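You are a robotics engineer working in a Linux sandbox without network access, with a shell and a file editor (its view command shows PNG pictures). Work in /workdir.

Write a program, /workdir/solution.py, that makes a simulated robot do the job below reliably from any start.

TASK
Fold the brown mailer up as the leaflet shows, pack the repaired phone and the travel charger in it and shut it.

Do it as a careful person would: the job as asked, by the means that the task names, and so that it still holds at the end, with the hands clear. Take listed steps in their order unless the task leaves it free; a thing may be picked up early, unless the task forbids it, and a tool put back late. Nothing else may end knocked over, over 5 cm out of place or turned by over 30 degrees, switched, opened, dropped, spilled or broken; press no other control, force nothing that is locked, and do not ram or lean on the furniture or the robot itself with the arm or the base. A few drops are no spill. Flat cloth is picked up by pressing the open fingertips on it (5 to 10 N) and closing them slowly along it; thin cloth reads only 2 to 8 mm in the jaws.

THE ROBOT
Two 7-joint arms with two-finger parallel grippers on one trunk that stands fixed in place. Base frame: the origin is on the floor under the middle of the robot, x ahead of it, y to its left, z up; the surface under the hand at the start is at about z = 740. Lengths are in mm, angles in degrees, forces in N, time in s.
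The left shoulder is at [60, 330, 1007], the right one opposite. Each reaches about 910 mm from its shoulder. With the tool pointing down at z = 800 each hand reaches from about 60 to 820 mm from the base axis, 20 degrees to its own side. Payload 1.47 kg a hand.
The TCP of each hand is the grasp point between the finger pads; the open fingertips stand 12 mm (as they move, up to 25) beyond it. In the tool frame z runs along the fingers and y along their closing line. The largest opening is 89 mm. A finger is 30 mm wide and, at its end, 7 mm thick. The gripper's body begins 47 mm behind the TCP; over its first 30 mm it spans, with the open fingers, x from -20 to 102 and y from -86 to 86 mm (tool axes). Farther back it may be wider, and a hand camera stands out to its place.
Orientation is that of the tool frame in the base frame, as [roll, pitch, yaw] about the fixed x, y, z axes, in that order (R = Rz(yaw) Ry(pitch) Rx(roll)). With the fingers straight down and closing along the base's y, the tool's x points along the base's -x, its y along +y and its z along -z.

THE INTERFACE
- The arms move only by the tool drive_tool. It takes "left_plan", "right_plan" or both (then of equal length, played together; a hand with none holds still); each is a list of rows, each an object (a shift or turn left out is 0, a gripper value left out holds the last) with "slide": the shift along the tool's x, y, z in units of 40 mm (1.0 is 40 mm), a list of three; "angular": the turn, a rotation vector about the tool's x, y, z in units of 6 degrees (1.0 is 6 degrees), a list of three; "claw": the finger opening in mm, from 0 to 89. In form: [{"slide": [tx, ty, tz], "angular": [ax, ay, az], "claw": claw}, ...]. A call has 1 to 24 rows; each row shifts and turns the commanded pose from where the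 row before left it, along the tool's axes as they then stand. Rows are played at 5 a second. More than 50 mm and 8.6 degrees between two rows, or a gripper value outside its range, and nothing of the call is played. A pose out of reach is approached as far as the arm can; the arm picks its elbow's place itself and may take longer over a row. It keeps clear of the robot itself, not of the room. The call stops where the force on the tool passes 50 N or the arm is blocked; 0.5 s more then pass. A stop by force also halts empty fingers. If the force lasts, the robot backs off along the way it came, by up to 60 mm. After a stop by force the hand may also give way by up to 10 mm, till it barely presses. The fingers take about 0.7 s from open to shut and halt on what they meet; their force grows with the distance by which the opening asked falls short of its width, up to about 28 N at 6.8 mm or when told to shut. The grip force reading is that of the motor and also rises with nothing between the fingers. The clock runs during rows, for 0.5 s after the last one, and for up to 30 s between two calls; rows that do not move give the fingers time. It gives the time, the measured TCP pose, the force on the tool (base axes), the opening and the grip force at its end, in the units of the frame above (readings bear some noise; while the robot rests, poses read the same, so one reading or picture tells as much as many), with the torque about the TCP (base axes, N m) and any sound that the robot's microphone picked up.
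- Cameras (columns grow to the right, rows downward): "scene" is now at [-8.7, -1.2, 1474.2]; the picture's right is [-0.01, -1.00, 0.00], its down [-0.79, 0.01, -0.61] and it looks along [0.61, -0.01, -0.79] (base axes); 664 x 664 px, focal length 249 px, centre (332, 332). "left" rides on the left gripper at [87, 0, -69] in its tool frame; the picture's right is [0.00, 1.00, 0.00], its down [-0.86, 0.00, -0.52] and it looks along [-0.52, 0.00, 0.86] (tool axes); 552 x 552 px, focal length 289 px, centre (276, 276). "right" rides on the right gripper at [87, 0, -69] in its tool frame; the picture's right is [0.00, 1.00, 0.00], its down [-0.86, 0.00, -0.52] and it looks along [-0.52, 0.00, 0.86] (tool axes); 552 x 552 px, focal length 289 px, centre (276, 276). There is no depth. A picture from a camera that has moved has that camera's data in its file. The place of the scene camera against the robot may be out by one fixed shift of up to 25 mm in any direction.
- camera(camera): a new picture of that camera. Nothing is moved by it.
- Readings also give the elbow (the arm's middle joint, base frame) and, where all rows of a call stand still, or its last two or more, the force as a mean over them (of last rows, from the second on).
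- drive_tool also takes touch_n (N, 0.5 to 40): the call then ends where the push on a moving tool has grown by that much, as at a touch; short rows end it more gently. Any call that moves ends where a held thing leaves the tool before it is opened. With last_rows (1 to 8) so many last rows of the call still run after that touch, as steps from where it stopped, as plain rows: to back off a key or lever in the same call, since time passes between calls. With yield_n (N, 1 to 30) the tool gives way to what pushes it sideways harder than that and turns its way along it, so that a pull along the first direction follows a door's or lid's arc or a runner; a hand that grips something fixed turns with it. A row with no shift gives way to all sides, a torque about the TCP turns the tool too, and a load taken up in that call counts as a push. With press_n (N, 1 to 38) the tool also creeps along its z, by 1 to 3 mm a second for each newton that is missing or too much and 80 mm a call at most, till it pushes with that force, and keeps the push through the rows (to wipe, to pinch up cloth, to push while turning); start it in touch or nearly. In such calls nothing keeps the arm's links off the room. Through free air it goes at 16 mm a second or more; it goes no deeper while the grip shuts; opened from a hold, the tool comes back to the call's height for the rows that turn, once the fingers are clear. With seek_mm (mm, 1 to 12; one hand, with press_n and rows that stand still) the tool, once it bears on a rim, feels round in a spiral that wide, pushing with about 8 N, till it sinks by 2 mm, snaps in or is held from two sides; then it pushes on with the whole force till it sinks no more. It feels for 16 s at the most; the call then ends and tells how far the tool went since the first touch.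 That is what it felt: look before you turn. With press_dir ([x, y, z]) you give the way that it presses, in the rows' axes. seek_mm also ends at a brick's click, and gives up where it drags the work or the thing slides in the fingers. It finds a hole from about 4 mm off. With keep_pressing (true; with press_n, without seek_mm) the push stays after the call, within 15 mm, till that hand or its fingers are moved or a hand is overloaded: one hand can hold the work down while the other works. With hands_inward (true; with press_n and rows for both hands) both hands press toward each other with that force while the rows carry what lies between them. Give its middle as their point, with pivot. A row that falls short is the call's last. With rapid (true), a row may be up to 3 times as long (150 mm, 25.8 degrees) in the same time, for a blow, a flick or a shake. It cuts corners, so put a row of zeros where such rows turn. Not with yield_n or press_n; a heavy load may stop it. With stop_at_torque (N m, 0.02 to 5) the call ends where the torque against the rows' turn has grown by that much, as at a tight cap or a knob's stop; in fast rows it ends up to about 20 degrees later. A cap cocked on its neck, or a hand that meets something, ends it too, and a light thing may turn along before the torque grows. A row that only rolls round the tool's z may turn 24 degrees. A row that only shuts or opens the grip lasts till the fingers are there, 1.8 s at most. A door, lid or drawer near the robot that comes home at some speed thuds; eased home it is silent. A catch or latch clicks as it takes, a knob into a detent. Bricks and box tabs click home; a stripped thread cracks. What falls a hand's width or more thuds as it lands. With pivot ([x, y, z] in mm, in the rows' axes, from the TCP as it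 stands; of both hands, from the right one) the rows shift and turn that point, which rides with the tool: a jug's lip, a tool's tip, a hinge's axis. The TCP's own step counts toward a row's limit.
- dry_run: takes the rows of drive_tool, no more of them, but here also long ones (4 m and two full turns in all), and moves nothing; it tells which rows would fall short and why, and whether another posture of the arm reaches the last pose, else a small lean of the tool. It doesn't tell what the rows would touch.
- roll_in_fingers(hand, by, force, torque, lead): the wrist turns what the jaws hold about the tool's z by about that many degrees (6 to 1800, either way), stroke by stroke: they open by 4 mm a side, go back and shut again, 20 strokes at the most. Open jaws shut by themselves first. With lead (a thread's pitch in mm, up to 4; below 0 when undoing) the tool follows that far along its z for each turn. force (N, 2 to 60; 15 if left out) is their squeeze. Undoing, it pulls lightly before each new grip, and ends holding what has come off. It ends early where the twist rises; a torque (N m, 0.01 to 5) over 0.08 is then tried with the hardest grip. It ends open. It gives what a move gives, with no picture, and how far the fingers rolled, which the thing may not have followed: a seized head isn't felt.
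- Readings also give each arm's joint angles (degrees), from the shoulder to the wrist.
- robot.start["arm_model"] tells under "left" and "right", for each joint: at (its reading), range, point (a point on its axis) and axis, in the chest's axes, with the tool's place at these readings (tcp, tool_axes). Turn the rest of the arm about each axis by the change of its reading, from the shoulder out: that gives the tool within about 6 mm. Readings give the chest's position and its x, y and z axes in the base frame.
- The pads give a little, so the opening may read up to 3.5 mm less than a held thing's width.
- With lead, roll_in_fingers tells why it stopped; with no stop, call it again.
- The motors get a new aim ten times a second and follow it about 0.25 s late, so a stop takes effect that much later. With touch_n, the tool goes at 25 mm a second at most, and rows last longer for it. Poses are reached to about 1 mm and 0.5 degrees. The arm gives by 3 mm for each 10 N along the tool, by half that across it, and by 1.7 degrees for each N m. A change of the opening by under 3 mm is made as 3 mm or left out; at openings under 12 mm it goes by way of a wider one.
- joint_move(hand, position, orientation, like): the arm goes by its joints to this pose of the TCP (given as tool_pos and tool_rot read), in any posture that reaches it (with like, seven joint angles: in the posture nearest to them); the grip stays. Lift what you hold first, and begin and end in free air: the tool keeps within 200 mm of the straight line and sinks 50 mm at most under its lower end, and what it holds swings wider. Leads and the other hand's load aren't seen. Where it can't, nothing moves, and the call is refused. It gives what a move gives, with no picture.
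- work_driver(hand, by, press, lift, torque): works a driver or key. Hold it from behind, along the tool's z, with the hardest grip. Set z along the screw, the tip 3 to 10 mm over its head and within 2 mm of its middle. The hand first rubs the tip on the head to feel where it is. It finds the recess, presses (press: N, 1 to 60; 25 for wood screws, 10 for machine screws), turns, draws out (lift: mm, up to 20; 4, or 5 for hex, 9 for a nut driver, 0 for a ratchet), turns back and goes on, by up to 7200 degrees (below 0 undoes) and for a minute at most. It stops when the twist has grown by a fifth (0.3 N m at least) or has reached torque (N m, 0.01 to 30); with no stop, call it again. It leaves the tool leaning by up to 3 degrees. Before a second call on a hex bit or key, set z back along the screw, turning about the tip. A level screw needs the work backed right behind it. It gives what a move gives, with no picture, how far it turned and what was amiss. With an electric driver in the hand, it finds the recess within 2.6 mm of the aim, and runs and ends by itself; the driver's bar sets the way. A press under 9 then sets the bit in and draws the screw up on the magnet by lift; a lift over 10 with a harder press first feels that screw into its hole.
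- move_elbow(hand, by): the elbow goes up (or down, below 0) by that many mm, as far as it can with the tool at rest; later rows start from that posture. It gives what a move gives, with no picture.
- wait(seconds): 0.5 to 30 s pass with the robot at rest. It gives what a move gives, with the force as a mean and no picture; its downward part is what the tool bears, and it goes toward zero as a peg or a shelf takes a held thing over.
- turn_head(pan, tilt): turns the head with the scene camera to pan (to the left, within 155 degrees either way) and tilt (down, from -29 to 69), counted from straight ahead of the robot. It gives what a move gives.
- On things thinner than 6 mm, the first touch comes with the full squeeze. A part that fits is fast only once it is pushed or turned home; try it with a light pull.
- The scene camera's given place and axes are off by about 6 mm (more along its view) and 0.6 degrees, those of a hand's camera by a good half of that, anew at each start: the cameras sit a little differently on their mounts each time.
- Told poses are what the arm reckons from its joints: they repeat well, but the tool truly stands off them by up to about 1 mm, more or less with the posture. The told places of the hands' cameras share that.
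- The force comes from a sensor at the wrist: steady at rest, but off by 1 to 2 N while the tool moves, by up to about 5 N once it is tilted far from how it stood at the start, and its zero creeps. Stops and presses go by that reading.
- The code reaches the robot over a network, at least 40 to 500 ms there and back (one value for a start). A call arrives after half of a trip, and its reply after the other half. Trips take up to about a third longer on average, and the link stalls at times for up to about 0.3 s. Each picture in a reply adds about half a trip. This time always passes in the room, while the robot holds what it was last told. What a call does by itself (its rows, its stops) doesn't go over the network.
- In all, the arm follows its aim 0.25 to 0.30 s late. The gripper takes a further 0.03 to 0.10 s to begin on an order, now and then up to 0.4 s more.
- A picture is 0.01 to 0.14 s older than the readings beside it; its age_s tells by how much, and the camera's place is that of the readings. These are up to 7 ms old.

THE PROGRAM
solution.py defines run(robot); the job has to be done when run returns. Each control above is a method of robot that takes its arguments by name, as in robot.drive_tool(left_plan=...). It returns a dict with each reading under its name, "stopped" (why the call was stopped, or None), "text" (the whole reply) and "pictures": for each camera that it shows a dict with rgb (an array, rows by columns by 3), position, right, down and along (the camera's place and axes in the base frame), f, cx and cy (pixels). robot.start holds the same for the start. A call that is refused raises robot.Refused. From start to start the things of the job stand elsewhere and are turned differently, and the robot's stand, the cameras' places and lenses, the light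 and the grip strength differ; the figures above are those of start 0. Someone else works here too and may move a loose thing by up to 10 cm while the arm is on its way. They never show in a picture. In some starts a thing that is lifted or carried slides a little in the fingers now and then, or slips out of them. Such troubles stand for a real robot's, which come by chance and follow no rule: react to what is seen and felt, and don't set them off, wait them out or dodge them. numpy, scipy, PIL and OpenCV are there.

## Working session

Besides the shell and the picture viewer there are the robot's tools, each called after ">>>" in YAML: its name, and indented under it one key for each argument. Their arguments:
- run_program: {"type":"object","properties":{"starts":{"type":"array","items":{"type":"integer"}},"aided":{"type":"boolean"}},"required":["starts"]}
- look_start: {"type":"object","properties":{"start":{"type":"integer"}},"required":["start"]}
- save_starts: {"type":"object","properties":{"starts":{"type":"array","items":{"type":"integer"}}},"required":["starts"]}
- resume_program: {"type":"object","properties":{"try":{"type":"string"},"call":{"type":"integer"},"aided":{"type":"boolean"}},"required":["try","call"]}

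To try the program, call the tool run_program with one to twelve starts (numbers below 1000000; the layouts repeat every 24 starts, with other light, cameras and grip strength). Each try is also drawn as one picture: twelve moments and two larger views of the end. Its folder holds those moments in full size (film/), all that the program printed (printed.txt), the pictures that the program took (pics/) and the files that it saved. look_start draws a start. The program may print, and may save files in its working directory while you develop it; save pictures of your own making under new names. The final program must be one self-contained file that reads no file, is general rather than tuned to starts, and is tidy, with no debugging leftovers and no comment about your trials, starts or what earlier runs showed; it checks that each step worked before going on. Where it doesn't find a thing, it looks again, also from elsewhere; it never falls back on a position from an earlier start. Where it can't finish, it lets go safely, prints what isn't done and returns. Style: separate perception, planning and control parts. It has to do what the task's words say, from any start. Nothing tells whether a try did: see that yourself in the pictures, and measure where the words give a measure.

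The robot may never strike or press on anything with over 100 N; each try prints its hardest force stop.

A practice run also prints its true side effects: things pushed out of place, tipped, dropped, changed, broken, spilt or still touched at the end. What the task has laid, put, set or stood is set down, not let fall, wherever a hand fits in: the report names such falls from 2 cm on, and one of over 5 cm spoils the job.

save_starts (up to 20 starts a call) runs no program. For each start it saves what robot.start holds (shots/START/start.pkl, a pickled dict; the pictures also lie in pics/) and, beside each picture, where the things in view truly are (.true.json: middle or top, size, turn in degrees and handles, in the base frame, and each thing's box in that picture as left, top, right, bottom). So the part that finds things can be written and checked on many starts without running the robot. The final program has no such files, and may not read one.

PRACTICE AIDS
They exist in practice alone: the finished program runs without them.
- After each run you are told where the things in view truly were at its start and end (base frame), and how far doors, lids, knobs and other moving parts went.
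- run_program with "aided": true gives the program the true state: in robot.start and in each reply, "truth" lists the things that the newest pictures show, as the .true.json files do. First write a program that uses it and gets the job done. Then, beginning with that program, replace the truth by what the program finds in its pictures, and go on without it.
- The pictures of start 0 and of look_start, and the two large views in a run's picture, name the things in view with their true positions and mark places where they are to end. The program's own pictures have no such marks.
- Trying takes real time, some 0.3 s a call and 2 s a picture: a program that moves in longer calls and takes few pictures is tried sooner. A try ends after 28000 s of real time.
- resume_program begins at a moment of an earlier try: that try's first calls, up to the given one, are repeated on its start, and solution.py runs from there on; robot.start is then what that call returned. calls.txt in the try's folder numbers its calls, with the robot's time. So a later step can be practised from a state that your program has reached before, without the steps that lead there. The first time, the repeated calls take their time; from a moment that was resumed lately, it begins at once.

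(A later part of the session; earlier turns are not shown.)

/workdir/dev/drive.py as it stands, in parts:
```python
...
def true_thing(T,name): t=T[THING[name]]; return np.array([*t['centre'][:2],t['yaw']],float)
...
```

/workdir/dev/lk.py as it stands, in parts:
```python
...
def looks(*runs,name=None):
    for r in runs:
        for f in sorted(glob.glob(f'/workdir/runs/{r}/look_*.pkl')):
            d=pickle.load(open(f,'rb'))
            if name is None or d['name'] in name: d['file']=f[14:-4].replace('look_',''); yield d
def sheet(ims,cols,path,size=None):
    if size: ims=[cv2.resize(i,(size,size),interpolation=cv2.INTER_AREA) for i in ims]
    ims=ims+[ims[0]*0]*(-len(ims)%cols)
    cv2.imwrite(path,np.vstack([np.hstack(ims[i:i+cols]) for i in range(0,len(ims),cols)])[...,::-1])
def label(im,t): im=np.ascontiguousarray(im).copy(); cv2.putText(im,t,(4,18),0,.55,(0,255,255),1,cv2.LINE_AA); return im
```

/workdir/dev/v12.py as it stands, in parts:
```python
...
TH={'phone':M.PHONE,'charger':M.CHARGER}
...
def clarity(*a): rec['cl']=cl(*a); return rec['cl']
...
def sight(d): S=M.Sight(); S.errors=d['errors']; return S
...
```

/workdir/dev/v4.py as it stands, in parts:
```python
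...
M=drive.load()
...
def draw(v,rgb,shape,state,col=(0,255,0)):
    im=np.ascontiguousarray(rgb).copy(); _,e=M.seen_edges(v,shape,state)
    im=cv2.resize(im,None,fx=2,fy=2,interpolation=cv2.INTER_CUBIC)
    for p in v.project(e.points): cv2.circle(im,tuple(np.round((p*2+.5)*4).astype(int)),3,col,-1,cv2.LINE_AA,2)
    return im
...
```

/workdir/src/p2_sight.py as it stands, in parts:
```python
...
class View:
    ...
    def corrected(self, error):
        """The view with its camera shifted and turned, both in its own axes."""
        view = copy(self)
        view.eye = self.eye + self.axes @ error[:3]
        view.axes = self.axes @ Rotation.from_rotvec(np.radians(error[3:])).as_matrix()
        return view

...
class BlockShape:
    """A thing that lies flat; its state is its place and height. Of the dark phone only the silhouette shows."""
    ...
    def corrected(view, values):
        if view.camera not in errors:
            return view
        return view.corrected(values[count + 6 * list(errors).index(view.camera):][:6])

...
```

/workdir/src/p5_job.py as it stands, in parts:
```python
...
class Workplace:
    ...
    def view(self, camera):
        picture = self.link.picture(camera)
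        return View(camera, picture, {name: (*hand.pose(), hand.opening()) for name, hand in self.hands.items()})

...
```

>>> run_program:
  starts: [12,17]
  aided: true

```text
start 12: the program ran to its end; ended at 1482 s after 743 calls; force stops 0; side effects: none; picture: runs/072_start12/film.png
truly, at the start (base frame, mm): brown mailer middle [623.0, 78.0, 741.0], turned 29.0 degrees; repaired phone middle [699.0, -265.0, 748.0], turned -5.0 degrees; brown mailer inside top [621.0, 82.0, 743.0], turned 29.0 degrees; travel charger middle [714.0, -73.0, 750.0], turned -22.0 degrees; brown mailer back wall middle [580.0, 154.0, 741.0], turned to -0.0 degrees (shut 90.0, open 0.0); brown mailer lid middle [538.0, 228.0, 741.0], turned to -0.0 degrees (shut 90.0, open 0.0); brown mailer right back ear middle [686.0, 212.0, 741.0], turned to 0.0 degrees (shut 90.0, open 0.0); brown mailer right lid wing middle [634.0, 283.0, 741.0], turned to 0.0 degrees (shut 90.0, open 0.0); brown mailer tuck flap middle [498.0, 300.0, 741.0], turned to -0.0 degrees (shut 90.0, open 0.0); brown mailer left lid wing middle [443.0, 175.0, 741.0], turned to 0.0 degrees (shut 90.0, open 0.0); brown mailer left back ear middle [477.0, 94.0, 741.0], turned to 0.0 degrees (shut 90.0, open 0.0); brown mailer right outer wall middle [736.0, 141.0, 741.0], turned to -0.0 degrees (shut 90.0, open 0.0); brown mailer right wall top middle [765.0, 158.0, 741.0], turned to 0.0 degrees (shut 90.0, open 0.0); brown mailer left outer wall middle [511.0, 15.0, 741.0], turned to -0.0 degrees (shut 90.0, open 0.0); brown mailer front wall middle [666.0, 3.0, 741.0], turned to 0.0 degrees (shut 90.0, open 0.0); brown mailer right inner wall middle [794.0, 174.0, 741.0], turned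 to 0.0 degrees (shut 90.0, open 0.0)
truly, at the end (base frame, mm): brown mailer right wall top middle [461.0, -105.0, 803.0], turned to 81.0 degrees (shut 90.0, open 0.0); brown mailer right outer wall middle [461.0, -108.0, 772.0], turned to 89.6 degrees (shut 90.0, open 0.0); brown mailer right inner wall middle [461.0, -101.0, 774.0], turned to 98.2 degrees (shut 90.0, open 0.0); brown mailer left wall top middle [466.0, 86.0, 803.0], turned to 80.5 degrees (shut 90.0, open 0.0); brown mailer lid middle [464.0, -9.0, 800.0], turned to 91.1 degrees (shut 90.0, open 0.0); brown mailer left outer wall middle [466.0, 89.0, 772.0], turned to 89.6 degrees (shut 90.0, open 0.0); brown mailer left lid wing middle [466.0, 78.0, 778.0], turned to 89.0 degrees (shut 90.0, open 0.0); brown mailer left inner wall middle [466.0, 82.0, 774.0], turned to 98.8 degrees (shut 90.0, open 0.0); brown mailer back wall middle [519.0, -11.0, 772.0], turned to 91.2 degrees (shut 90.0, open 0.0); brown mailer tuck flap middle [409.0, -8.0, 771.0], turned to 88.5 degrees (shut 90.0, open 0.0); brown mailer front wall middle [406.0, -8.0, 772.0], turned to 89.2 degrees (shut 90.0, open 0.0)
truly, parts that move: brown mailer back wall turns from 90 (shut) to 0 (open) degrees: -0 at the start, -0 to 102.5 on the way, 91.2 at the end; brown mailer lid turns from 90 (shut) to 0 (open) degrees: -0 at the start, -72.1 to 91.2 on the way, 91.1 at the end; brown mailer right back ear turns from 90 (shut) to 0 (open) degrees: 0 at the start, -1 to 143.3 on the way, 89.5 at the end; brown mailer right lid wing turns from 90 (shut) to 0 (open) degrees: 0 at the start, 0 to 154.2 on the way, 90.9 at the end; brown mailer tuck flap turns from 90 (shut) to 0 (open) degrees: -0 at the start, -0 to 142.9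 on the way, 88.5 at the end; brown mailer left lid wing turns from 90 (shut) to 0 (open) degrees: 0 at the start, 0 to 150.4 on the way, 89 at the end; brown mailer left back ear turns from 90 (shut) to 0 (open) degrees: 0 at the start, -5.1 to 142.4 on the way, 89.5 at the end; brown mailer right outer wall turns from 90 (shut) to 0 (open) degrees: -0 at the start, -0 to 90.4 on the way, 89.6 at the end
0 find the mailer: 
11 measure the mailer: 
45 find the phone and the charger: 
173 bring the mailer to the hands: 
193 loosen the back wall: B=18
248 raise the back wall: B=79
292 loosen the front wall: F=44
333 raise the front wall: F=83
352 fold the right ears in: B=72 F=77 RBE=85 RFE=87
394 fold the left ears in: LBE=84 LFE=85
440 set the front wall upright: F=84
459 roll the right wall in: B=89 F=89 RBE=90 RO=90 RT=80 RI=99
504 roll the left wall in: LBE=90 LFE=90 LO=90 LT=80 LI=99
549 fold the left wing in: LW=90
585 fold the right wing in: RW=91
625 fold the tuck flap: L=-43 T=86
649 pack the phone and the charger: 
683 pack the phone and the charger: 
709 shut the lid: L=87
The mailer is packed and shut.
743 calls, 2041 s

start 17: the program ran to its end; ended at 1592 s after 807 calls; force stops 0; side effects: none; picture: runs/072_start17/film.png
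truly, at the start (base frame, mm): brown mailer middle [631.0, 375.0, 741.0], turned 51.0 degrees; repaired phone middle [668.0, -3.0, 748.0], turned -71.0 degrees; brown mailer inside top [628.0, 377.0, 743.0], turned 51.0 degrees; travel charger middle [791.0, -143.0, 750.0], turned -4.0 degrees; brown mailer left lid wing middle [428.0, 399.0, 741.0], turned to 0.0 degrees (shut 90.0, open 0.0); brown mailer left back ear middle [489.0, 336.0, 741.0], turned to 0.0 degrees (shut 90.0, open 0.0); brown mailer lid middle [497.0, 483.0, 741.0], turned to -0.0 degrees (shut 90.0, open 0.0); brown mailer back wall middle [563.0, 430.0, 741.0], turned to -0.0 degrees (shut 90.0, open 0.0); brown mailer tuck flap middle [434.0, 535.0, 741.0], turned to -0.0 degrees (shut 90.0, open 0.0); brown mailer left outer wall middle [550.0, 274.0, 741.0], turned to -0.0 degrees (shut 90.0, open 0.0); brown mailer left wall top middle [528.0, 248.0, 741.0], turned to 0.0 degrees (shut 90.0, open 0.0); brown mailer left inner wall middle [507.0, 222.0, 741.0], turned to 0.0 degrees (shut 90.0, open 0.0); brown mailer right lid wing middle [566.0, 569.0, 741.0], turned to 0.0 degrees (shut 90.0, open 0.0); brown mailer right back ear middle [640.0, 522.0, 741.0], turned to 0.0 degrees (shut 90.0, open 0.0); brown mailer left front ear middle [622.0, 227.0, 741.0], turned to -0.0 degrees (shut 90.0, open 0.0); brown mailer front wall middle [698.0, 320.0, 741.0], turned to 0.0 degrees (shut 90.0, open 0.0)
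truly, at the end (base frame, mm): brown mailer right wall top middle [463.0, -97.0, 803.0], turned to 81.1 degrees (shut 90.0, open 0.0); brown mailer right outer wall middle [463.0, -100.0, 772.0], turned to 89.6 degrees (shut 90.0, open 0.0); brown mailer right inner wall middle [463.0, -93.0, 774.0], turned to 98.2 degrees (shut 90.0, open 0.0); brown mailer left wall top middle [464.0, 94.0, 803.0], turned to 80.4 degrees (shut 90.0, open 0.0); brown mailer lid middle [463.0, -2.0, 800.0], turned to 91.0 degrees (shut 90.0, open 0.0); brown mailer left outer wall middle [464.0, 97.0, 772.0], turned to 89.6 degrees (shut 90.0, open 0.0); brown mailer left lid wing middle [464.0, 85.0, 778.0], turned to 90.5 degrees (shut 90.0, open 0.0); brown mailer left inner wall middle [464.0, 90.0, 774.0], turned to 98.8 degrees (shut 90.0, open 0.0); brown mailer tuck flap middle [409.0, -1.0, 771.0], turned to 88.6 degrees (shut 90.0, open 0.0); brown mailer front wall middle [406.0, -1.0, 772.0], turned to 89.2 degrees (shut 90.0, open 0.0); brown mailer back wall middle [519.0, -2.0, 772.0], turned to 91.2 degrees (shut 90.0, open 0.0)
truly, parts that move: brown mailer left lid wing turns from 90 (shut) to 0 (open) degrees: 0 at the start, -0.5 to 153.1 on the way, 90.5 at the end; brown mailer left back ear turns from 90 (shut) to 0 (open) degrees: 0 at the start, -4.7 to 142.2 on the way, 89.5 at the end; brown mailer lid turns from 90 (shut) to 0 (open) degrees: -0 at the start, -72.3 to 91.2 on the way, 91 at the end; brown mailer back wall turns from 90 (shut) to 0 (open) degrees: -0 at the start, -0 to 103.3 on the way, 91.2 at the end; brown mailer tuck flap turns from 90 (shut) to 0 (open) degrees: -0 at the start, -0 to 142.7 on the way, 88.6 at the end; brown mailer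 left outer wall turns from 90 (shut) to 0 (open) degrees: -0 at the start, -0 to 89.9 on the way, 89.6 at the end; brown mailer left wall top turns from 90 (shut) to 0 (open) degrees: 0 at the start, -0.2 to 98.1 on the way, 80.4 at the end; brown mailer left inner wall turns from 90 (shut) to 0 (open) degrees: 0 at the start, 0 to 109.9 on the way, 98.8 at the end
0 find the mailer: 
10 measure the mailer: 
45 find the phone and the charger: 
Trouble while trying to bring the mailer to the hands: the charger is not to be seen.
208 bring the mailer to the hands: 
228 loosen the back wall: B=19
283 raise the back wall: B=80
326 loosen the front wall: F=44
366 raise the front wall: F=83
385 fold the right ears in: B=74 F=75 RBE=84 RFE=86
426 fold the left ears in: LBE=85 LFE=86
471 set the front wall upright: F=83
490 roll the right wall in: B=89 F=89 RBE=90 RFE=90 RO=90 RT=80 RI=99
538 roll the left wall in: LBE=90 LFE=90 LO=90 LT=80 LI=99
579 fold the left wing in: LW=91
614 fold the right wing in: RW=91
654 fold the tuck flap: L=-43 T=86
678 pack the phone and the charger: 
715 pack the phone and the charger: 
748 pack the phone and the charger: 
773 shut the lid: L=91
The mailer is packed and shut.
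807 calls, 2164 s
```

```bash
cd /workdir; ls runs | tail -4; cat solution.py; grep -n "SEEN\|TROUBLE\|===" runs/072_start17/log.txt | cut -c1-190
```

```text
071_start12
071_start17
072_start12
072_start17
import sys; sys.path.insert(0,'/workdir/dev')
import drive
def run(robot): drive.run(robot,)
1:=== find the mailer (resume at 0)
12:   SEEN 1 find_blank s [637.8 404.7  51.4]  ERR [27.3 13.4  0.4]  sc0.62 clnan (0.7s)
13:=== measure the mailer (resume at 10)
49:   SEEN 2 calibrate s [629.9 374.6  51.1]  ERR [-1.   0.6  0.1]  scnan cl0.76 (2.4s)
50:   SEEN 3 bench_edge s 322.0 scnan clnan (0.0s)
51:=== find the phone and the charger (resume at 45)
53:   SEEN 4 find_thing s phone [669.1  -1.8 289.4] ERR [1.1 1.2 0.4] sc0.93 cl0.79 (0.3s)
54:   SEEN 5 find_thing s charger [ 793.6 -140.2  356. ] ERR [ 2.6  2.8 -0. ] sc0.99 cl0.62 (0.2s)
55:=== bring the mailer to the hands (resume at 46)
62:   SEEN 6 find_thing r phone [671.7  -0.5 288.9] ERR [ 3.7  2.5 -0.1] sc0.93 cl0.86 (0.1s)
65:   SEEN 7 find_thing r phone [667.6  -1.6 288.8] ERR [-0.4  1.4 -0.2] sc0.94 cl0.92 (0.1s)
79:   SEEN 8 find_thing s phone [ 657.2 -208.3  270.4] ERR [2.2 1.7 1.4] sc0.94 cl0.79 (0.3s)
80:   SEEN 9 find_thing s charger [ 793.5 -140.3  356. ] ERR [ 2.5  2.7 -0. ] sc0.99 cl0.62 (0.2s)
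81:   SEEN 10 find_blank s [629.9 374.9  51.2]  ERR [-0.8  0.8  0.2]  sc0.74 clnan (0.7s)
82:=== bring the mailer to the hands (resume at 67)
90:   SEEN 11 find_thing r charger [ 790.7 -142.4  355.9] ERR [-0.3  0.6 -0.1] sc0.98 cl0.83 (0.0s)
93:   SEEN 12 find_thing r charger None sc0.61 cl0.25 (0.0s)
94:   TROUBLE the charger is not to be seen
101:   SEEN 13 find_thing s phone [ 657.2 -208.3  270.4] ERR [2.2 1.7 1.4] sc0.94 cl0.79 (0.3s)
102:   SEEN 14 find_thing s charger [ 774.  -219.6  356.2] ERR [2.  2.4 0.2] sc0.99 cl0.62 (0.2s)
103:   SEEN 15 find_blank s [629.9 374.9  51.2]  ERR [-0.8  0.8  0.2]  sc0.74 clnan (0.7s)
104:=== bring the mailer to the hands (resume at 82)
111:   SEEN 16 find_thing r charger [ 771.8 -221.9  355.9] ERR [-0.2  0.1 -0.1] sc0.99 cl0.83 (0.0s)
114:   SEEN 17 find_thing r charger [ 772.1 -221.8  355.2] ERR [ 0.1  0.2 -0.8] sc0.52 cl0.73 (0.0s)
128:   SEEN 18 find_thing s phone [ 657.2 -208.4  270.4] ERR [2.2 1.6 1.4] sc0.94 cl0.79 (0.3s)
129:   SEEN 19 find_thing s charger [ 522.8 -283.6   94.7] ERR [2.8 1.4 4.7] sc1.00 cl0.66 (0.2s)
130:   SEEN 20 find_blank s [629.9 374.8  51.2]  ERR [-0.8  0.8  0.2]  sc0.74 clnan (0.7s)
131:=== bring the mailer to the hands (resume at 103)
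146:   SEEN 21 find_thing s phone [ 657.2 -208.4  270.4] ERR [2.2 1.6 1.4] sc0.94 cl0.79 (0.3s)
147:   SEEN 22 find_thing s charger [ 522.8 -283.5   93.1] ERR [2.8 1.5 3.1] sc1.00 cl0.66 (0.2s)
148:   SEEN 23 find_blank s [542.3  61.   43.9]  ERR [ 0.2 -0.2 -0.1]  sc0.61 clnan (0.7s)
149:=== bring the mailer to the hands (resume at 117)
175:   SEEN 24 find_thing s phone [ 657.2 -208.4  270.4] ERR [2.2 1.6 1.4] sc0.94 cl0.79 (0.2s)
176:   SEEN 25 find_thing s charger [ 522.8 -283.4   94.6] ERR [2.8 1.6 4.6] sc1.00 cl0.66 (0.2s)
177:   SEEN 26 find_blank s [494.7  61.1  -8. ]  ERR [ 1.6  0.3 -0. ]  sc0.64 clnan (0.7s)
178:=== bring the mailer to the hands (resume at 142)
203:   SEEN 27 find_thing s phone [ 657.2 -208.4  270.4] ERR [2.2 1.6 1.4] sc0.94 cl0.79 (0.2s)
204:   SEEN 28 find_thing s charger [ 522.9 -283.5   94.7] ERR [2.9 1.5 4.7] sc1.00 cl0.66 (0.2s)
205:   SEEN 29 find_blank s [476.7  73.8 -41.4]  ERR [0.6 0.3 0.6]  sc0.58 clnan (0.6s)
206:=== bring the mailer to the hands (resume at 166)
229:   SEEN 30 find_thing s phone [ 657.1 -208.4  270.4] ERR [2.1 1.6 1.4] sc0.94 cl0.79 (0.2s)
230:   SEEN 31 find_thing s charger [ 522.8 -283.5   94.6] ERR [2.8 1.5 4.6] sc1.00 cl0.66 (0.2s)
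231:   SEEN 32 find_blank s [452.9 105.7 -89.2]  ERR [ 0.3 -0.1  0.8]  sc0.86 clnan (0.7s)
232:=== bring the mailer to the hands (resume at 188)
253:   SEEN 33 find_thing s phone [ 657.2 -208.4  270.4] ERR [2.2 1.6 1.4] sc0.94 cl0.79 (0.3s)
254:   SEEN 34 find_thing s charger [ 522.8 -283.5   93.1] ERR [2.8 1.5 3.1] sc1.00 cl0.66 (0.2s)
255:   SEEN 35 find_blank s [482.4 -11.5 -89.5]  ERR [-0.5  0.4  0.5]  sc0.87 clnan (0.7s)
256:=== bring the mailer to the hands (resume at 208)
277:   SEEN 36 find_thing s phone [ 657.2 -208.4  270.4] ERR [2.2 1.6 1.4] sc0.94 cl0.79 (0.3s)
278:   SEEN 37 find_thing s charger [ 522.9 -283.5   94.6] ERR [2.9 1.5 4.6] sc1.00 cl0.66 (0.2s)
279:   SEEN 38 find_blank s [477.6  -2.2 -89.8]  ERR [0.2 0.6 0.2]  sc0.87 clnan (0.7s)
280:=== loosen the back wall (resume at 228)
299:   SEEN 39 follow_mailer r [476.6  -3.7 -89.7]  ERR [ 0.7 -1.4  0.3]  scnan cl0.77 (0.4s)
337:   SEEN 40 follow_mailer r [472.6  -2.6 -89.5] B=19 ERR [-0.4 -0.4  0.5]  scnan cl0.73 (1.7s)
338:=== raise the back wall (resume at 283)
367:   SEEN 41 follow_mailer r [469.7  -0.7 -89.3] B=52 ERR [ 0.7 -1.3  0.7]  scnan cl0.77 (1.8s)
383:   SEEN 42 follow_mailer r [469.8  -0.7 -89.3] B=80 ERR [ 0.7 -1.2  0.7]  scnan cl0.84 (1.9s)
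384:=== loosen the front wall (resume at 326)
403:   SEEN 43 follow_mailer r [465.3   0.3 -88.5]  ERR [ 0.7 -0.7  0.5]  scnan cl0.73 (0.3s)
426:   SEEN 44 follow_mailer r [466.3  -0.3 -87.9] F=44 ERR [ 0.3 -0.7  0.1]  scnan cl0.76 (2.0s)
427:=== raise the front wall (resume at 366)
447:   SEEN 45 follow_mailer r [466.2   0.  -87.9] F=83 ERR [-0.1 -0.8  0.1]  scnan cl0.79 (1.8s)
448:=== fold the right ears in (resume at 385)
468:   SEEN 46 follow_mailer r [465.1   0.8 -88. ]  ERR [ 0.2 -0.9 -0. ]  scnan cl0.80 (0.4s)
491:   SEEN 47 follow_mailer r [465.8   1.1 -88.1] RBE=84 RFE=86 F=75 B=74 ERR [-0.1 -0.2 -0.1]  scnan cl0.81 (4.3s)
492:=== fold the left ears in (resume at 426)
516:   SEEN 48 follow_mailer l [462.9   3.4 -88. ]  ERR [ 0.6 -0.1 -0. ]  scnan cl0.84 (0.3s)
539:   SEEN 49 follow_mailer l [463.5   3.4 -87.7] LBE=85 LFE=86 F=75 B=73 ERR [0.6 0.5 0.3]  scnan cl0.83 (3.8s)
540:=== set the front wall upright (resume at 471)
560:   SEEN 50 follow_mailer l [468.3   4.  -90.4] F=83 ERR [-0.   0.3  0.6]  scnan cl0.78 (1.6s)
561:=== roll the right wall in (resume at 490)
582:   SEEN 51 follow_mailer r [465.4   1.5 -90. ] B=85 ERR [ 0.5 -0.6 -0. ]  scnan cl0.78 (1.8s)
611:   SEEN 52 follow_mailer r [463.7   0.6 -90.4]  ERR [ 0.4 -1.3 -0.4]  scnan cl0.76 (0.4s)
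612:=== roll the left wall in (resume at 538)
631:   SEEN 53 follow_mailer l [468.    0.3 -89.9] B=88 ERR [0.7 1.  0.1]  scnan cl0.82 (2.1s)
655:   SEEN 54 follow_mailer l [465.   -2.8 -90.1]  ERR [ 0.8  1.  -0.1]  scnan cl0.82 (0.4s)
656:=== fold the left wing in (resume at 579)
674:   SEEN 55 follow_mailer l [466.3  -4.2 -90.2]  ERR [ 0.2  1.3 -0.2]  scnan cl0.82 (0.3s)
693:   SEEN 56 follow_mailer l [465.7  -5.3 -90.3] LW=91 ERR [ 0.3  0.7 -0.3]  scnan cl0.81 (2.5s)
694:=== fold the right wing in (resume at 614)
717:   SEEN 57 follow_mailer r [465.7  -6.6 -90.1]  ERR [ 0.6 -0.3 -0.1]  scnan cl0.84 (0.4s)
736:   SEEN 58 follow_mailer r [465.4  -5.3 -89.9] RW=91 ERR [ 1.3 -0.6  0.1]  scnan cl0.82 (2.5s)
737:=== fold the tuck flap (resume at 654)
742:   SEEN 59 follow_mailer r [465.4  -5.2 -89.9] L=-1 T=1 ERR [ 1.2 -0.6  0.1]  scnan cl0.81 (3.7s)
763:   SEEN 60 follow_mailer r [463.2  -3.8 -89.8] L=-43 T=86 ERR [ 0.8 -0.8  0.2]  scnan cl0.84 (3.6s)
764:=== pack the phone and the charger (resume at 678)
773:   SEEN 61 find_thing s phone [ 657.2 -208.3  270.3] ERR [2.2 1.7 1.3] sc0.94 cl0.79 (0.2s)
774:   SEEN 62 find_thing s charger [ 522.8 -283.6   94.6] ERR [2.8 1.4 4.6] sc1.00 cl0.66 (0.2s)
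782:   SEEN 63 find_thing r phone [ 657.1 -208.9  269.5] ERR [2.1 1.1 0.5] sc0.94 cl0.92 (0.1s)
785:   SEEN 64 find_thing r phone [ 657.  -208.8  269.6] ERR [2.  1.2 0.6] sc0.92 cl0.93 (0.1s)
792:   SEEN 65 held_thing r phone [461.6  22.1 180.3] ERR [-0.4  2.1  0.3] scnan cl0.93 (0.0s)
807:   SEEN 66 follow_mailer r [463.4  -2.7 -90. ] L=-43 ERR [0.7 0.4 0. ]  scnan cl0.84 (2.6s)
808:   SEEN 67 find_thing r phone [462.1  22.3   0.1] ERR [-0.9  4.3  0.1] sc0.75 cl0.89 (0.1s)
809:   SEEN 68 find_thing r charger None sc0.49 cl0.51 (0.0s)
810:=== pack the phone and the charger (resume at 715)
814:   SEEN 69 find_thing s charger [ 522.9 -283.5   94.6] ERR [2.9 1.5 4.6] sc1.00 cl0.66 (0.2s)
819:   SEEN 70 find_thing r charger [ 520.  -284.1   89.9] ERR [-0.   0.9 -0.1] sc1.00 cl0.84 (0.0s)
822:   SEEN 71 find_thing r charger [ 519.8 -283.9   89.4] ERR [-0.2  1.1 -0.6] sc1.00 cl0.85 (0.0s)
828:   SEEN 72 held_thing r charger [462.2 -34.3  90.3] ERR [-0.8 28.7  0.3] scnan cl0.55 (0.0s)
833:   SEEN 73 held_thing r charger [463.  -35.4  90.6] ERR [ 1.  53.6  0.6] scnan cl0.67 (0.0s)
838:   SEEN 74 held_thing r charger [462.3 -36.9  90.5] ERR [ 0.3 79.1  0.5] scnan cl0.52 (0.0s)
850:   SEEN 75 follow_mailer r [463.4  -2.7 -89.8] L=-43 ERR [ 0.7 -0.6  0.2]  scnan cl0.85 (2.6s)
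851:   SEEN 76 find_thing r phone [462.   22.3   0.4] ERR [-1.   4.3  0.4] sc0.75 cl0.88 (0.1s)
852:   SEEN 77 find_thing r charger [ 462.4 -141.3  -89.8] ERR [-0.6 -0.3  0.2] sc1.00 cl0.82 (0.0s)
853:=== pack the phone and the charger (resume at 748)
857:   SEEN 78 find_thing s charger [ 465.1 -140.7   92.9] ERR [2.1 0.3 2.9] sc1.00 cl0.67 (0.2s)
862:   SEEN 79 find_thing r charger [ 463.  -140.7   89.8] ERR [-0.   0.3 -0.2] sc1.00 cl0.85 (0.1s)
865:   SEEN 80 find_thing r charger [ 463. -147.   90.] ERR [ 0. -6. -0.] sc1.00 cl0.55 (0.0s)
871:   SEEN 81 held_thing r charger [462.9 -54.9  89.9] ERR [-1.1  0.1 -0.1] scnan cl0.86 (0.0s)
883:   SEEN 82 follow_mailer r [462.7  -2.8 -90. ] L=-43 ERR [ 0.8 -0.3  0. ]  scnan cl0.84 (2.7s)
884:   SEEN 83 find_thing r phone [461.3  20.2   0.2] ERR [-1.7  2.2  0.2] sc0.77 cl0.89 (0.1s)
885:   SEEN 84 find_thing r charger [462.1 -62.6 -89.7] ERR [-0.9 -0.6  0.3] sc0.98 cl0.83 (0.0s)
886:=== shut the lid (resume at 773)
902:   SEEN 85 follow_mailer l [464.   -2.5 -90.4] L=-43 ERR [ 0.5  1.  -0.4]  scnan cl0.84 (2.7s)
922:   SEEN 86 follow_mailer l [462.5  -1.7 -90. ] L=91 ERR [-0.3 -0.5 -0. ]  scnan cl0.82 (2.5s)
```

View /workdir/runs/072_start17/film.png

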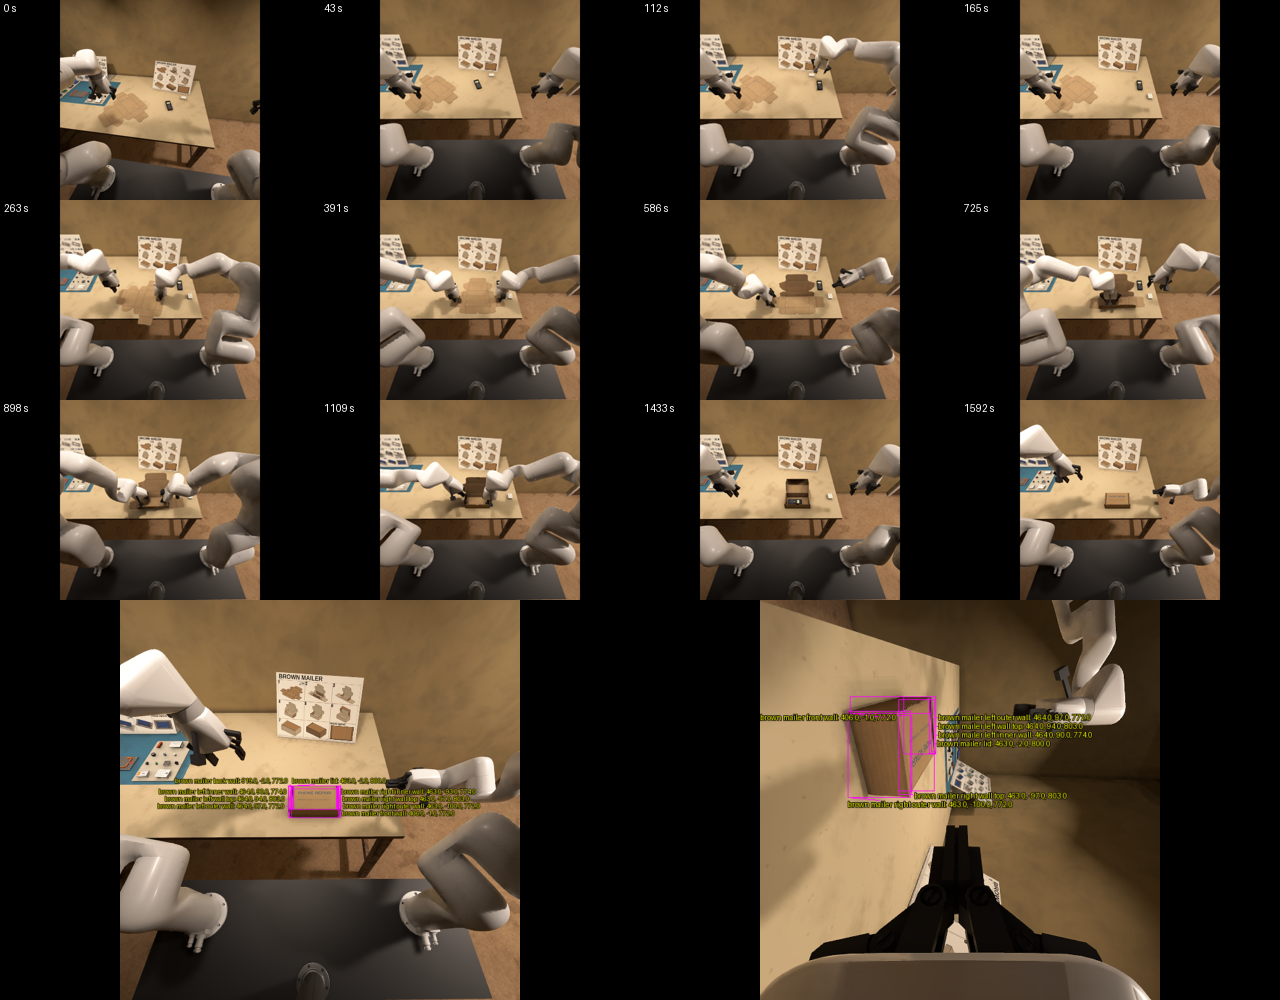

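```bash
cd /workdir; ls -la --time-style=full-iso runs/072_start12/log.txt runs/072_start17/log.txt runs/072_start12/state_0.pkl runs/072_start17/state_0.pkl; sed -n 810,886p runs/072_start17/log.txt | cut -c1-200; cat dev/lk.py; sed -n 1,40p dev/v4.py; sed -n 1,30p dev/v12.py
```

```text
-rw-r--r-- 1 agent agent 76957 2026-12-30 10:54:33.439396136 +0000 runs/072_start12/log.txt
-rw-r--r-- 1 agent agent  6655 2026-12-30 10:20:32.129874857 +0000 runs/072_start12/state_0.pkl
-rw-r--r-- 1 agent agent 84772 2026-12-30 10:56:36.193670999 +0000 runs/072_start17/log.txt
-rw-r--r-- 1 agent agent  6683 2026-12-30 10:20:32.622857528 +0000 runs/072_start17/state_0.pkl
=== pack the phone and the charger (resume at 715)
716 t1431 take_overview:49 joint r[326.5 -62.5 244.4] w89 F[0.  0.1 0. ] q[-115   47  126  134  -30   77  -63] box=(-1,-0,-0) 
717 t1433 take_overview:49 joint r[389.5 -90.  219.4] w89 F[0.1 0.1 0.1] q[-140   38  138  141  -26   72   13]  
718 t1433 view:37 camer  
   SEEN 69 find_thing s charger [ 522.9 -283.5   94.6] ERR [2.9 1.5 4.6] sc1.00 cl0.66 (0.2s)
719 t1435 take:175 joint r[ 435.5 -353.5  194.7] w89 F[-0.1  0.3 -0.1] q[-115   35  120  135  -33   69  -11]  
720 t1436 take:175 joint r[ 482.  -318.2  171.7] w89 F[ 0.2 -0.2 -0.1] q[-95  31 104 129 -34  64 -38]  
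721 t1438 take:175 joint r[ 522.7 -283.4  148. ] w89 F[ 0.1 -0.2  0.3] q[-73  27  85 123 -32  59 -65]  
722 t1438 view:37 camer  
   SEEN 70 find_thing r charger [ 520.  -284.1   89.9] ERR [-0.   0.9 -0.1] sc1.00 cl0.84 (0.0s)
723 t1440 close_in:164 drive r[ 519.6 -283.9   56.9] w72 F[-0.2  0.  -0.2]  
724 t1440 view:37 camer  
   SEEN 71 find_thing r charger [ 519.8 -283.9   89.4] ERR [-0.2  1.1 -0.6] sc1.00 cl0.85 (0.0s)
725 t1443 close_in:164 drive r[ 519.9 -283.2   12.5] w72 F[-0.1  0.1  0. ]  
726 t1444 take:179 drive r[ 519.9 -283.5    8.2] w52 F[-0.2  0.   0.3] charger=(520,-284,10,-91,t0) 
727 t1449 carry:204 drive r[462.8 -62.1  88.5] w52 F[-0.1  0.1 -0.5] charger=(463,-63,90,-90,t0) 
728 t1450 lower_into_mailer:190 drive r[462.4 -62.1  88.7] w52 F[-0.2  0.2 -0.5]  
729 t1450 view:37 camer [rF[0 0 0]]  
   SEEN 72 held_thing r charger [462.2 -34.3  90.3] ERR [-0.8 28.7  0.3] scnan cl0.55 (0.0s)
730 t1451 lower_into_mailer:193 drive r[463.  -89.5  88.9] w52 F[ 0.2  0.2 -0.5] charger=(463,-90,91,-90,t0) 
731 t1452 lower_into_mailer:193 drive r[463.3 -89.6  74.3] w52 F[-0.3 -0.4  0.4] L=-49 RW=87 charger=(464,-90,76,-90,t0) touch
732 t1454 lower_into_mailer:190 drive r[462.4 -88.   87.5] w52 F[-0.2  0.5  0.3] L=-43 box=(-1,1,-0) charger=(462,-89,89,-90,t1) 
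733 t1454 view:37 camer [rF[0 0 0]]  
   SEEN 73 held_thing r charger [463.  -35.4  90.6] ERR [ 1.  53.6  0.6] scnan cl0.67 (0.0s)
734 t1455 lower_into_mailer:193 drive r[ 461.8 -114.9   88. ] w52 F[-0.2  0.   0. ] charger=(462,-116,90,-90,t1) 
735 t1457 lower_into_mailer:193 drive r[ 462.2 -114.7   73.1] w52 F[-0.2 -0.2  0.5] charger=(462,-116,75,-90,t0) touch
736 t1458 lower_into_mailer:190 drive r[ 462.4 -115.7   88.2] w52 F[-0.1 -0.4  0.3] charger=(463,-116,90,-90,t1) 
737 t1458 view:37 camer [rF[0 0 0]] charger=(462,-116,90,-90,t1) 
   SEEN 74 held_thing r charger [462.3 -36.9  90.5] ERR [ 0.3 79.1  0.5] scnan cl0.52 (0.0s)
738 t1459 lower_into_mailer:193 drive r[ 463.1 -140.4   88.6] w52 F[-0.1 -0.1 -0.1] charger=(463,-141,90,-90,t1) 
739 t1464 lower_into_mailer:193 drive r[ 463.5 -140.     8.5] w52 F[-0.3  0.   1.2] charger=(463,-141,10,-90,t0) touch
740 t1466 carry:210 drive r[ 463.5 -141.     9.7] w59 F[0.  0.1 0.7]  
741 t1467 carry:212 drive r[ 462.5 -141.   159.6] w59 F[0.  0.1 0.6]  
742 t1469 free_hands:71 drive r[261.6 -11.4 159.6] w59 F[0.1 0.1 0.7]  
743 t1470 view_from:41 drive r[258.8  -0.8 168.6] w89 F[0.1 0.1 0.7]  
744 t1472 view_from:41 joint r[260.1  -5.1 163.6] w89 F[0.2 0.1 0.6] q[-92  42 106 134 -38  63 -98]  
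745 t1474 view_from:41 joint r[260.1  -9.1 160.3] w89 F[-0.1 -0.1  0. ] q[ -92   53  105  136  -42   64 -142]  
746 t1476 view_from:42 drive r[130.  -10.4 270. ] w89 F[-0.  -0.3 -0.4]  
747 t1476 view:37 camer  
748 t1477 view_from:44 drive r[260.8 -11.2 269.8] w89 F[-0.4 -0.4 -0.2]  
   SEEN 75 follow_mailer r [463.4  -2.7 -89.8] L=-43 ERR [ 0.7 -0.6  0.2]  scnan cl0.85 (2.6s)
   SEEN 76 find_thing r phone [462.   22.3   0.4] ERR [-1.   4.3  0.4] sc0.75 cl0.88 (0.1s)
   SEEN 77 find_thing r charger [ 462.4 -141.3  -89.8] ERR [-0.6 -0.3  0.2] sc1.00 cl0.82 (0.0s)
=== pack the phone and the charger (resume at 748)
749 t1483 take_overview:49 joint r[326.7 -62.8 244. ] w89 F[ 0.   0.2 -0.1] q[-115   47  126  134  -30   77  -62]  
750 t1485 take_overview:49 joint r[390.6 -89.6 220. ] w89 F[-0.1 -0.1  0. ] q[-140   39  138  141  -26   72   13]  
751 t1485 view:37 camer  
   SEEN 78 find_thing s charger [ 465.1 -140.7   92.9] ERR [2.1 0.3 2.9] sc1.00 cl0.67 (0.2s)
752 t1487 take:175 joint r[ 425.7 -307.2  196.6] w89 F[-0.3 -0.3  0.3] q[-112   36  124  137  -32   68   -4]  
753 t1488 take:175 joint r[ 453.7 -224.5  172.1] w89 F[0.3 0.2 0. ] q[-86  32 108 132 -34  64 -24]  
754 t1490 take:175 joint r[ 466.3 -140.9  149.1] w89 F[-0.2  0.  -0.1] q[-60  28  92 126 -33  59 -43]  
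755 t1490 view:37 camer  
   SEEN 79 find_thing r charger [ 463.  -140.7   89.8] ERR [-0.   0.3 -0.2] sc1.00 cl0.85 (0.1s)
756 t1492 close_in:164 drive r[ 461.4 -139.8   56.7] w72 F[0.1 0.  0.2]  
757 t1492 view:37 camer  
   SEEN 80 find_thing r charger [ 463. -147.   90.] ERR [ 0. -6. -0.] sc1.00 cl0.55 (0.0s)
758 t1494 close_in:164 drive r[ 463.2 -148.3   12.1] w72 F[ 0.   0.  -0.2]  
759 t1496 take:179 drive r[ 463.3 -147.9    7.8] w52 F[-0.2 -0.1  0. ]  
760 t1500 carry:204 drive r[463.3 -62.1  87.4] w52 F[-0.6  0.1 -1. ] charger=(463,-55,90,-90,t0) 
761 t1500 lower_into_mailer:190 drive r[463.7 -62.3  87.4] w52 F[-0.3 -0.1 -0.7] charger=(464,-55,90,-90,t0) 
762 t1500 view:37 camer [rF[ 0  0 -1]]  
   SEEN 81 held_thing r charger [462.9 -54.9  89.9] ERR [-1.1  0.1 -0.1] scnan cl0.86 (0.0s)
763 t1502 lower_into_mailer:193 drive r[463.4 -69.2  88.4] w52 F[-0.1  0.3 -0.6] charger=(464,-62,91,-90,t0) 
764 t1507 lower_into_mailer:193 drive r[462.9 -69.5  10.9] w52 F[-0.1 -0.2  0.8] charger=(463,-62,13,-90,t0) touch
765 t1508 carry:210 drive r[462.1 -69.4  11.9] w59 F[ 0.  -0.1  0.4] box=(-1,-0,-0) 
766 t1510 carry:212 drive r[462.1 -69.5 161.3] w59 F[-0.2 -0.1  0.4]  
767 t1512 free_hands:71 drive r[259.6 -11.8 162.5] w59 F[-0.2  0.   0.4]  
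768 t1514 view_from:41 drive r[256.9  -2.  171.5] w89 F[0.1 0.1 0.4]  
769 t1516 view_from:41 joint r[257.7  -5.5 165.9] w89 F[0.4 0.1 0.2] q[-90  44 106 134 -40  65 -96]  
770 t1518 view_from:41 joint r[259.6 -10.4 160.1] w89 F[-0.4 -0.1  0.3] q[ -93   53  105  136  -42   64 -142]  
771 t1520 view_from:42 drive r[130.1  -9.6 269.5] w89 F[ 0.6 -0.  -0.3]  
772 t1520 view:37 camer  
773 t1521 view_from:44 drive r[260.7 -10.  269.5] w89 F[-0.2 -0.1 -0.3]  
   SEEN 82 follow_mailer r [462.7  -2.8 -90. ] L=-43 ERR [ 0.8 -0.3  0. ]  scnan cl0.84 (2.7s)
   SEEN 83 find_thing r phone [461.3  20.2   0.2] ERR [-1.7  2.2  0.2] sc0.77 cl0.89 (0.1s)
   SEEN 84 find_thing r charger [462.1 -62.6 -89.7] ERR [-0.9 -0.6  0.3] sc0.98 cl0.83 (0.0s)
=== shut the lid (resume at 773)
import pickle,glob,cv2,numpy as np
def looks(*runs,name=None):
    for r in runs:
        for f in sorted(glob.glob(f'/workdir/runs/{r}/look_*.pkl')):
            d=pickle.load(open(f,'rb'))
            if name is None or d['name'] in name: d['file']=f[14:-4].replace('look_',''); yield d
def sheet(ims,cols,path,size=None):
    if size: ims=[cv2.resize(i,(size,size),interpolation=cv2.INTER_AREA) for i in ims]
    ims=ims+[ims[0]*0]*(-len(ims)%cols)
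    cv2.imwrite(path,np.vstack([np.hstack(ims[i:i+cols]) for i in range(0,len(ims),cols)])[...,::-1])
def label(im,t): im=np.ascontiguousarray(im).copy(); cv2.putText(im,t,(4,18),0,.55,(0,255,255),1,cv2.LINE_AA); return im
from lk import *
import drive,time,sys
M=drive.load()
def view(d): return M.View(d['camera'],d['picture'],d['hands'])
def truth(d): return M.Mailer(*drive.true_mailer(d['truth']))
def err(m,t):
    e=np.r_[M.Frame(t.place).point_in(np.r_[m.place[:2],740])[:2],M.wrap(m.place[2]-t.place[2])]
    return f'{e} '+' '.join(f'{drive.AB(k)}{m.folds.get(k,0)-v:+.0f}' for k,v in t.folds.items() if abs(m.folds.get(k,0)-v)>3)
def draw(v,rgb,shape,state,col=(0,255,0)):
    im=np.ascontiguousarray(rgb).copy(); _,e=M.seen_edges(v,shape,state)
    im=cv2.resize(im,None,fx=2,fy=2,interpolation=cv2.INTER_CUBIC)
    for p in v.project(e.points): cv2.circle(im,tuple(np.round((p*2+.5)*4).astype(int)),3,col,-1,cv2.LINE_AA,2)
    return im
def calibrated(run):
    L=list(looks(run)); c=[i for i,d in enumerate(L) if d['name']=='calibrate'][0]
    sc=[d for d in L[:c] if d['name']=='find_mailer'][-1]['views'][0]
    S=M.Sight(); t=time.time(); b=S.find_blank(view(sc)); tr=truth(L[c]['views'][0]); print('blank',err(b,tr))
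    vs=[view(v) for v in L[c]['views']]+[view(sc)]
    m=S.calibrate(vs[-1],vs[:-1],b); print('calibrated',err(m,tr),f'{time.time()-t:.1f}s',{k:v.round(2) for k,v in S.errors.items()})
    print('clarity',[round(M.clarity([S.corrected(v)],M.MailerShape(),M.state_of(m)),2) for v in vs])
    return S,m,L[c]['views']+[sc]
if __name__=='__main__':
    for run in('069_start3','069_start12','064_start12'):
        S,m,D=calibrated(run)
    sheet([cv2.resize(draw(S.corrected(view(d)),d['picture']['rgb'],M.MailerShape(),M.state_of(m)),(660,660),interpolation=cv2.INTER_AREA) for d in D[:6]],3,'a.png')
from v4 import *
TH={'phone':M.PHONE,'charger':M.CHARGER}
rec={}
cl,sp=M.clarity,M.spot
def clarity(*a): rec['cl']=cl(*a); return rec['cl']
def spot(*a): r=sp(*a); rec['sc']=r[0]; return r
M.clarity,M.spot=clarity,spot
def sight(d): S=M.Sight(); S.errors=d['errors']; return S
if __name__=='__main__':
  for d in list(looks('071_start17','071_start12',name=['find_thing'])):
    v=d['views'][0]
    if v['camera']=='scene' or 20<int(d['file'][-3:])and '17/' in d['file']: continue
    th=TH[d['args'][0][1]]; tr=drive.true_thing(v['truth'],th.name); out=''
    M.spot=lambda *a:(0,None)
    for off in((0,0,0),(4,3,8),(70,0,0),(0,-50,30),(25,10,0)):
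        try: p=sight(d).find_thing(view(v),th,d['args'][1]+off); e=p-tr; e[2]=M.wrap(e[2],180)
        except M.Trouble: e='none'
        out+=f" | {e} {rec['cl']:.2f}"
    print(d['file'][4:],th.name,out)
```

```bash
cd /workdir/dev; cat > v13.py <<'E'
from v12 import *
ims=[]
for d in looks('072_start17','072_start12',name=['held_thing']):
    v=d['views'][0]; th=TH[d['args'][0][1]]; tr=drive.true_thing(v['truth'],th.name); z=v['truth'][drive.THING[th.name]]['centre'][2]-740-th.size[2]/2
    V=sight(d).corrected(view(v)); sh=M.BlockShape(th)
    im=draw(V,v['picture']['rgb'],sh,np.r_[tr,z]); ims.append(label(im[300:900,250:850],d['file'][4:]+f' cl{M.clarity([V],sh,np.r_[tr,z]):.2f}'))
for d in looks('072_start17',name=['find_thing']):
    if d['file'][-3:] in('080','012'):
        v=d['views'][0]; th=TH[d['args'][0][1]]; tr=drive.true_thing(v['truth'],th.name); V=sight(d).corrected(view(v)); sh=M.BlockShape(th)
        im=draw(V,v['picture']['rgb'],sh,np.r_[tr,0]); ims.append(label(im[200:800,250:850],d['file'][4:]+f' cl{M.clarity([V],sh,np.r_[tr,0]):.2f}'))
sheet(ims,3,'a.png',440)
E
python v13.py
```

```text
(no output)
```

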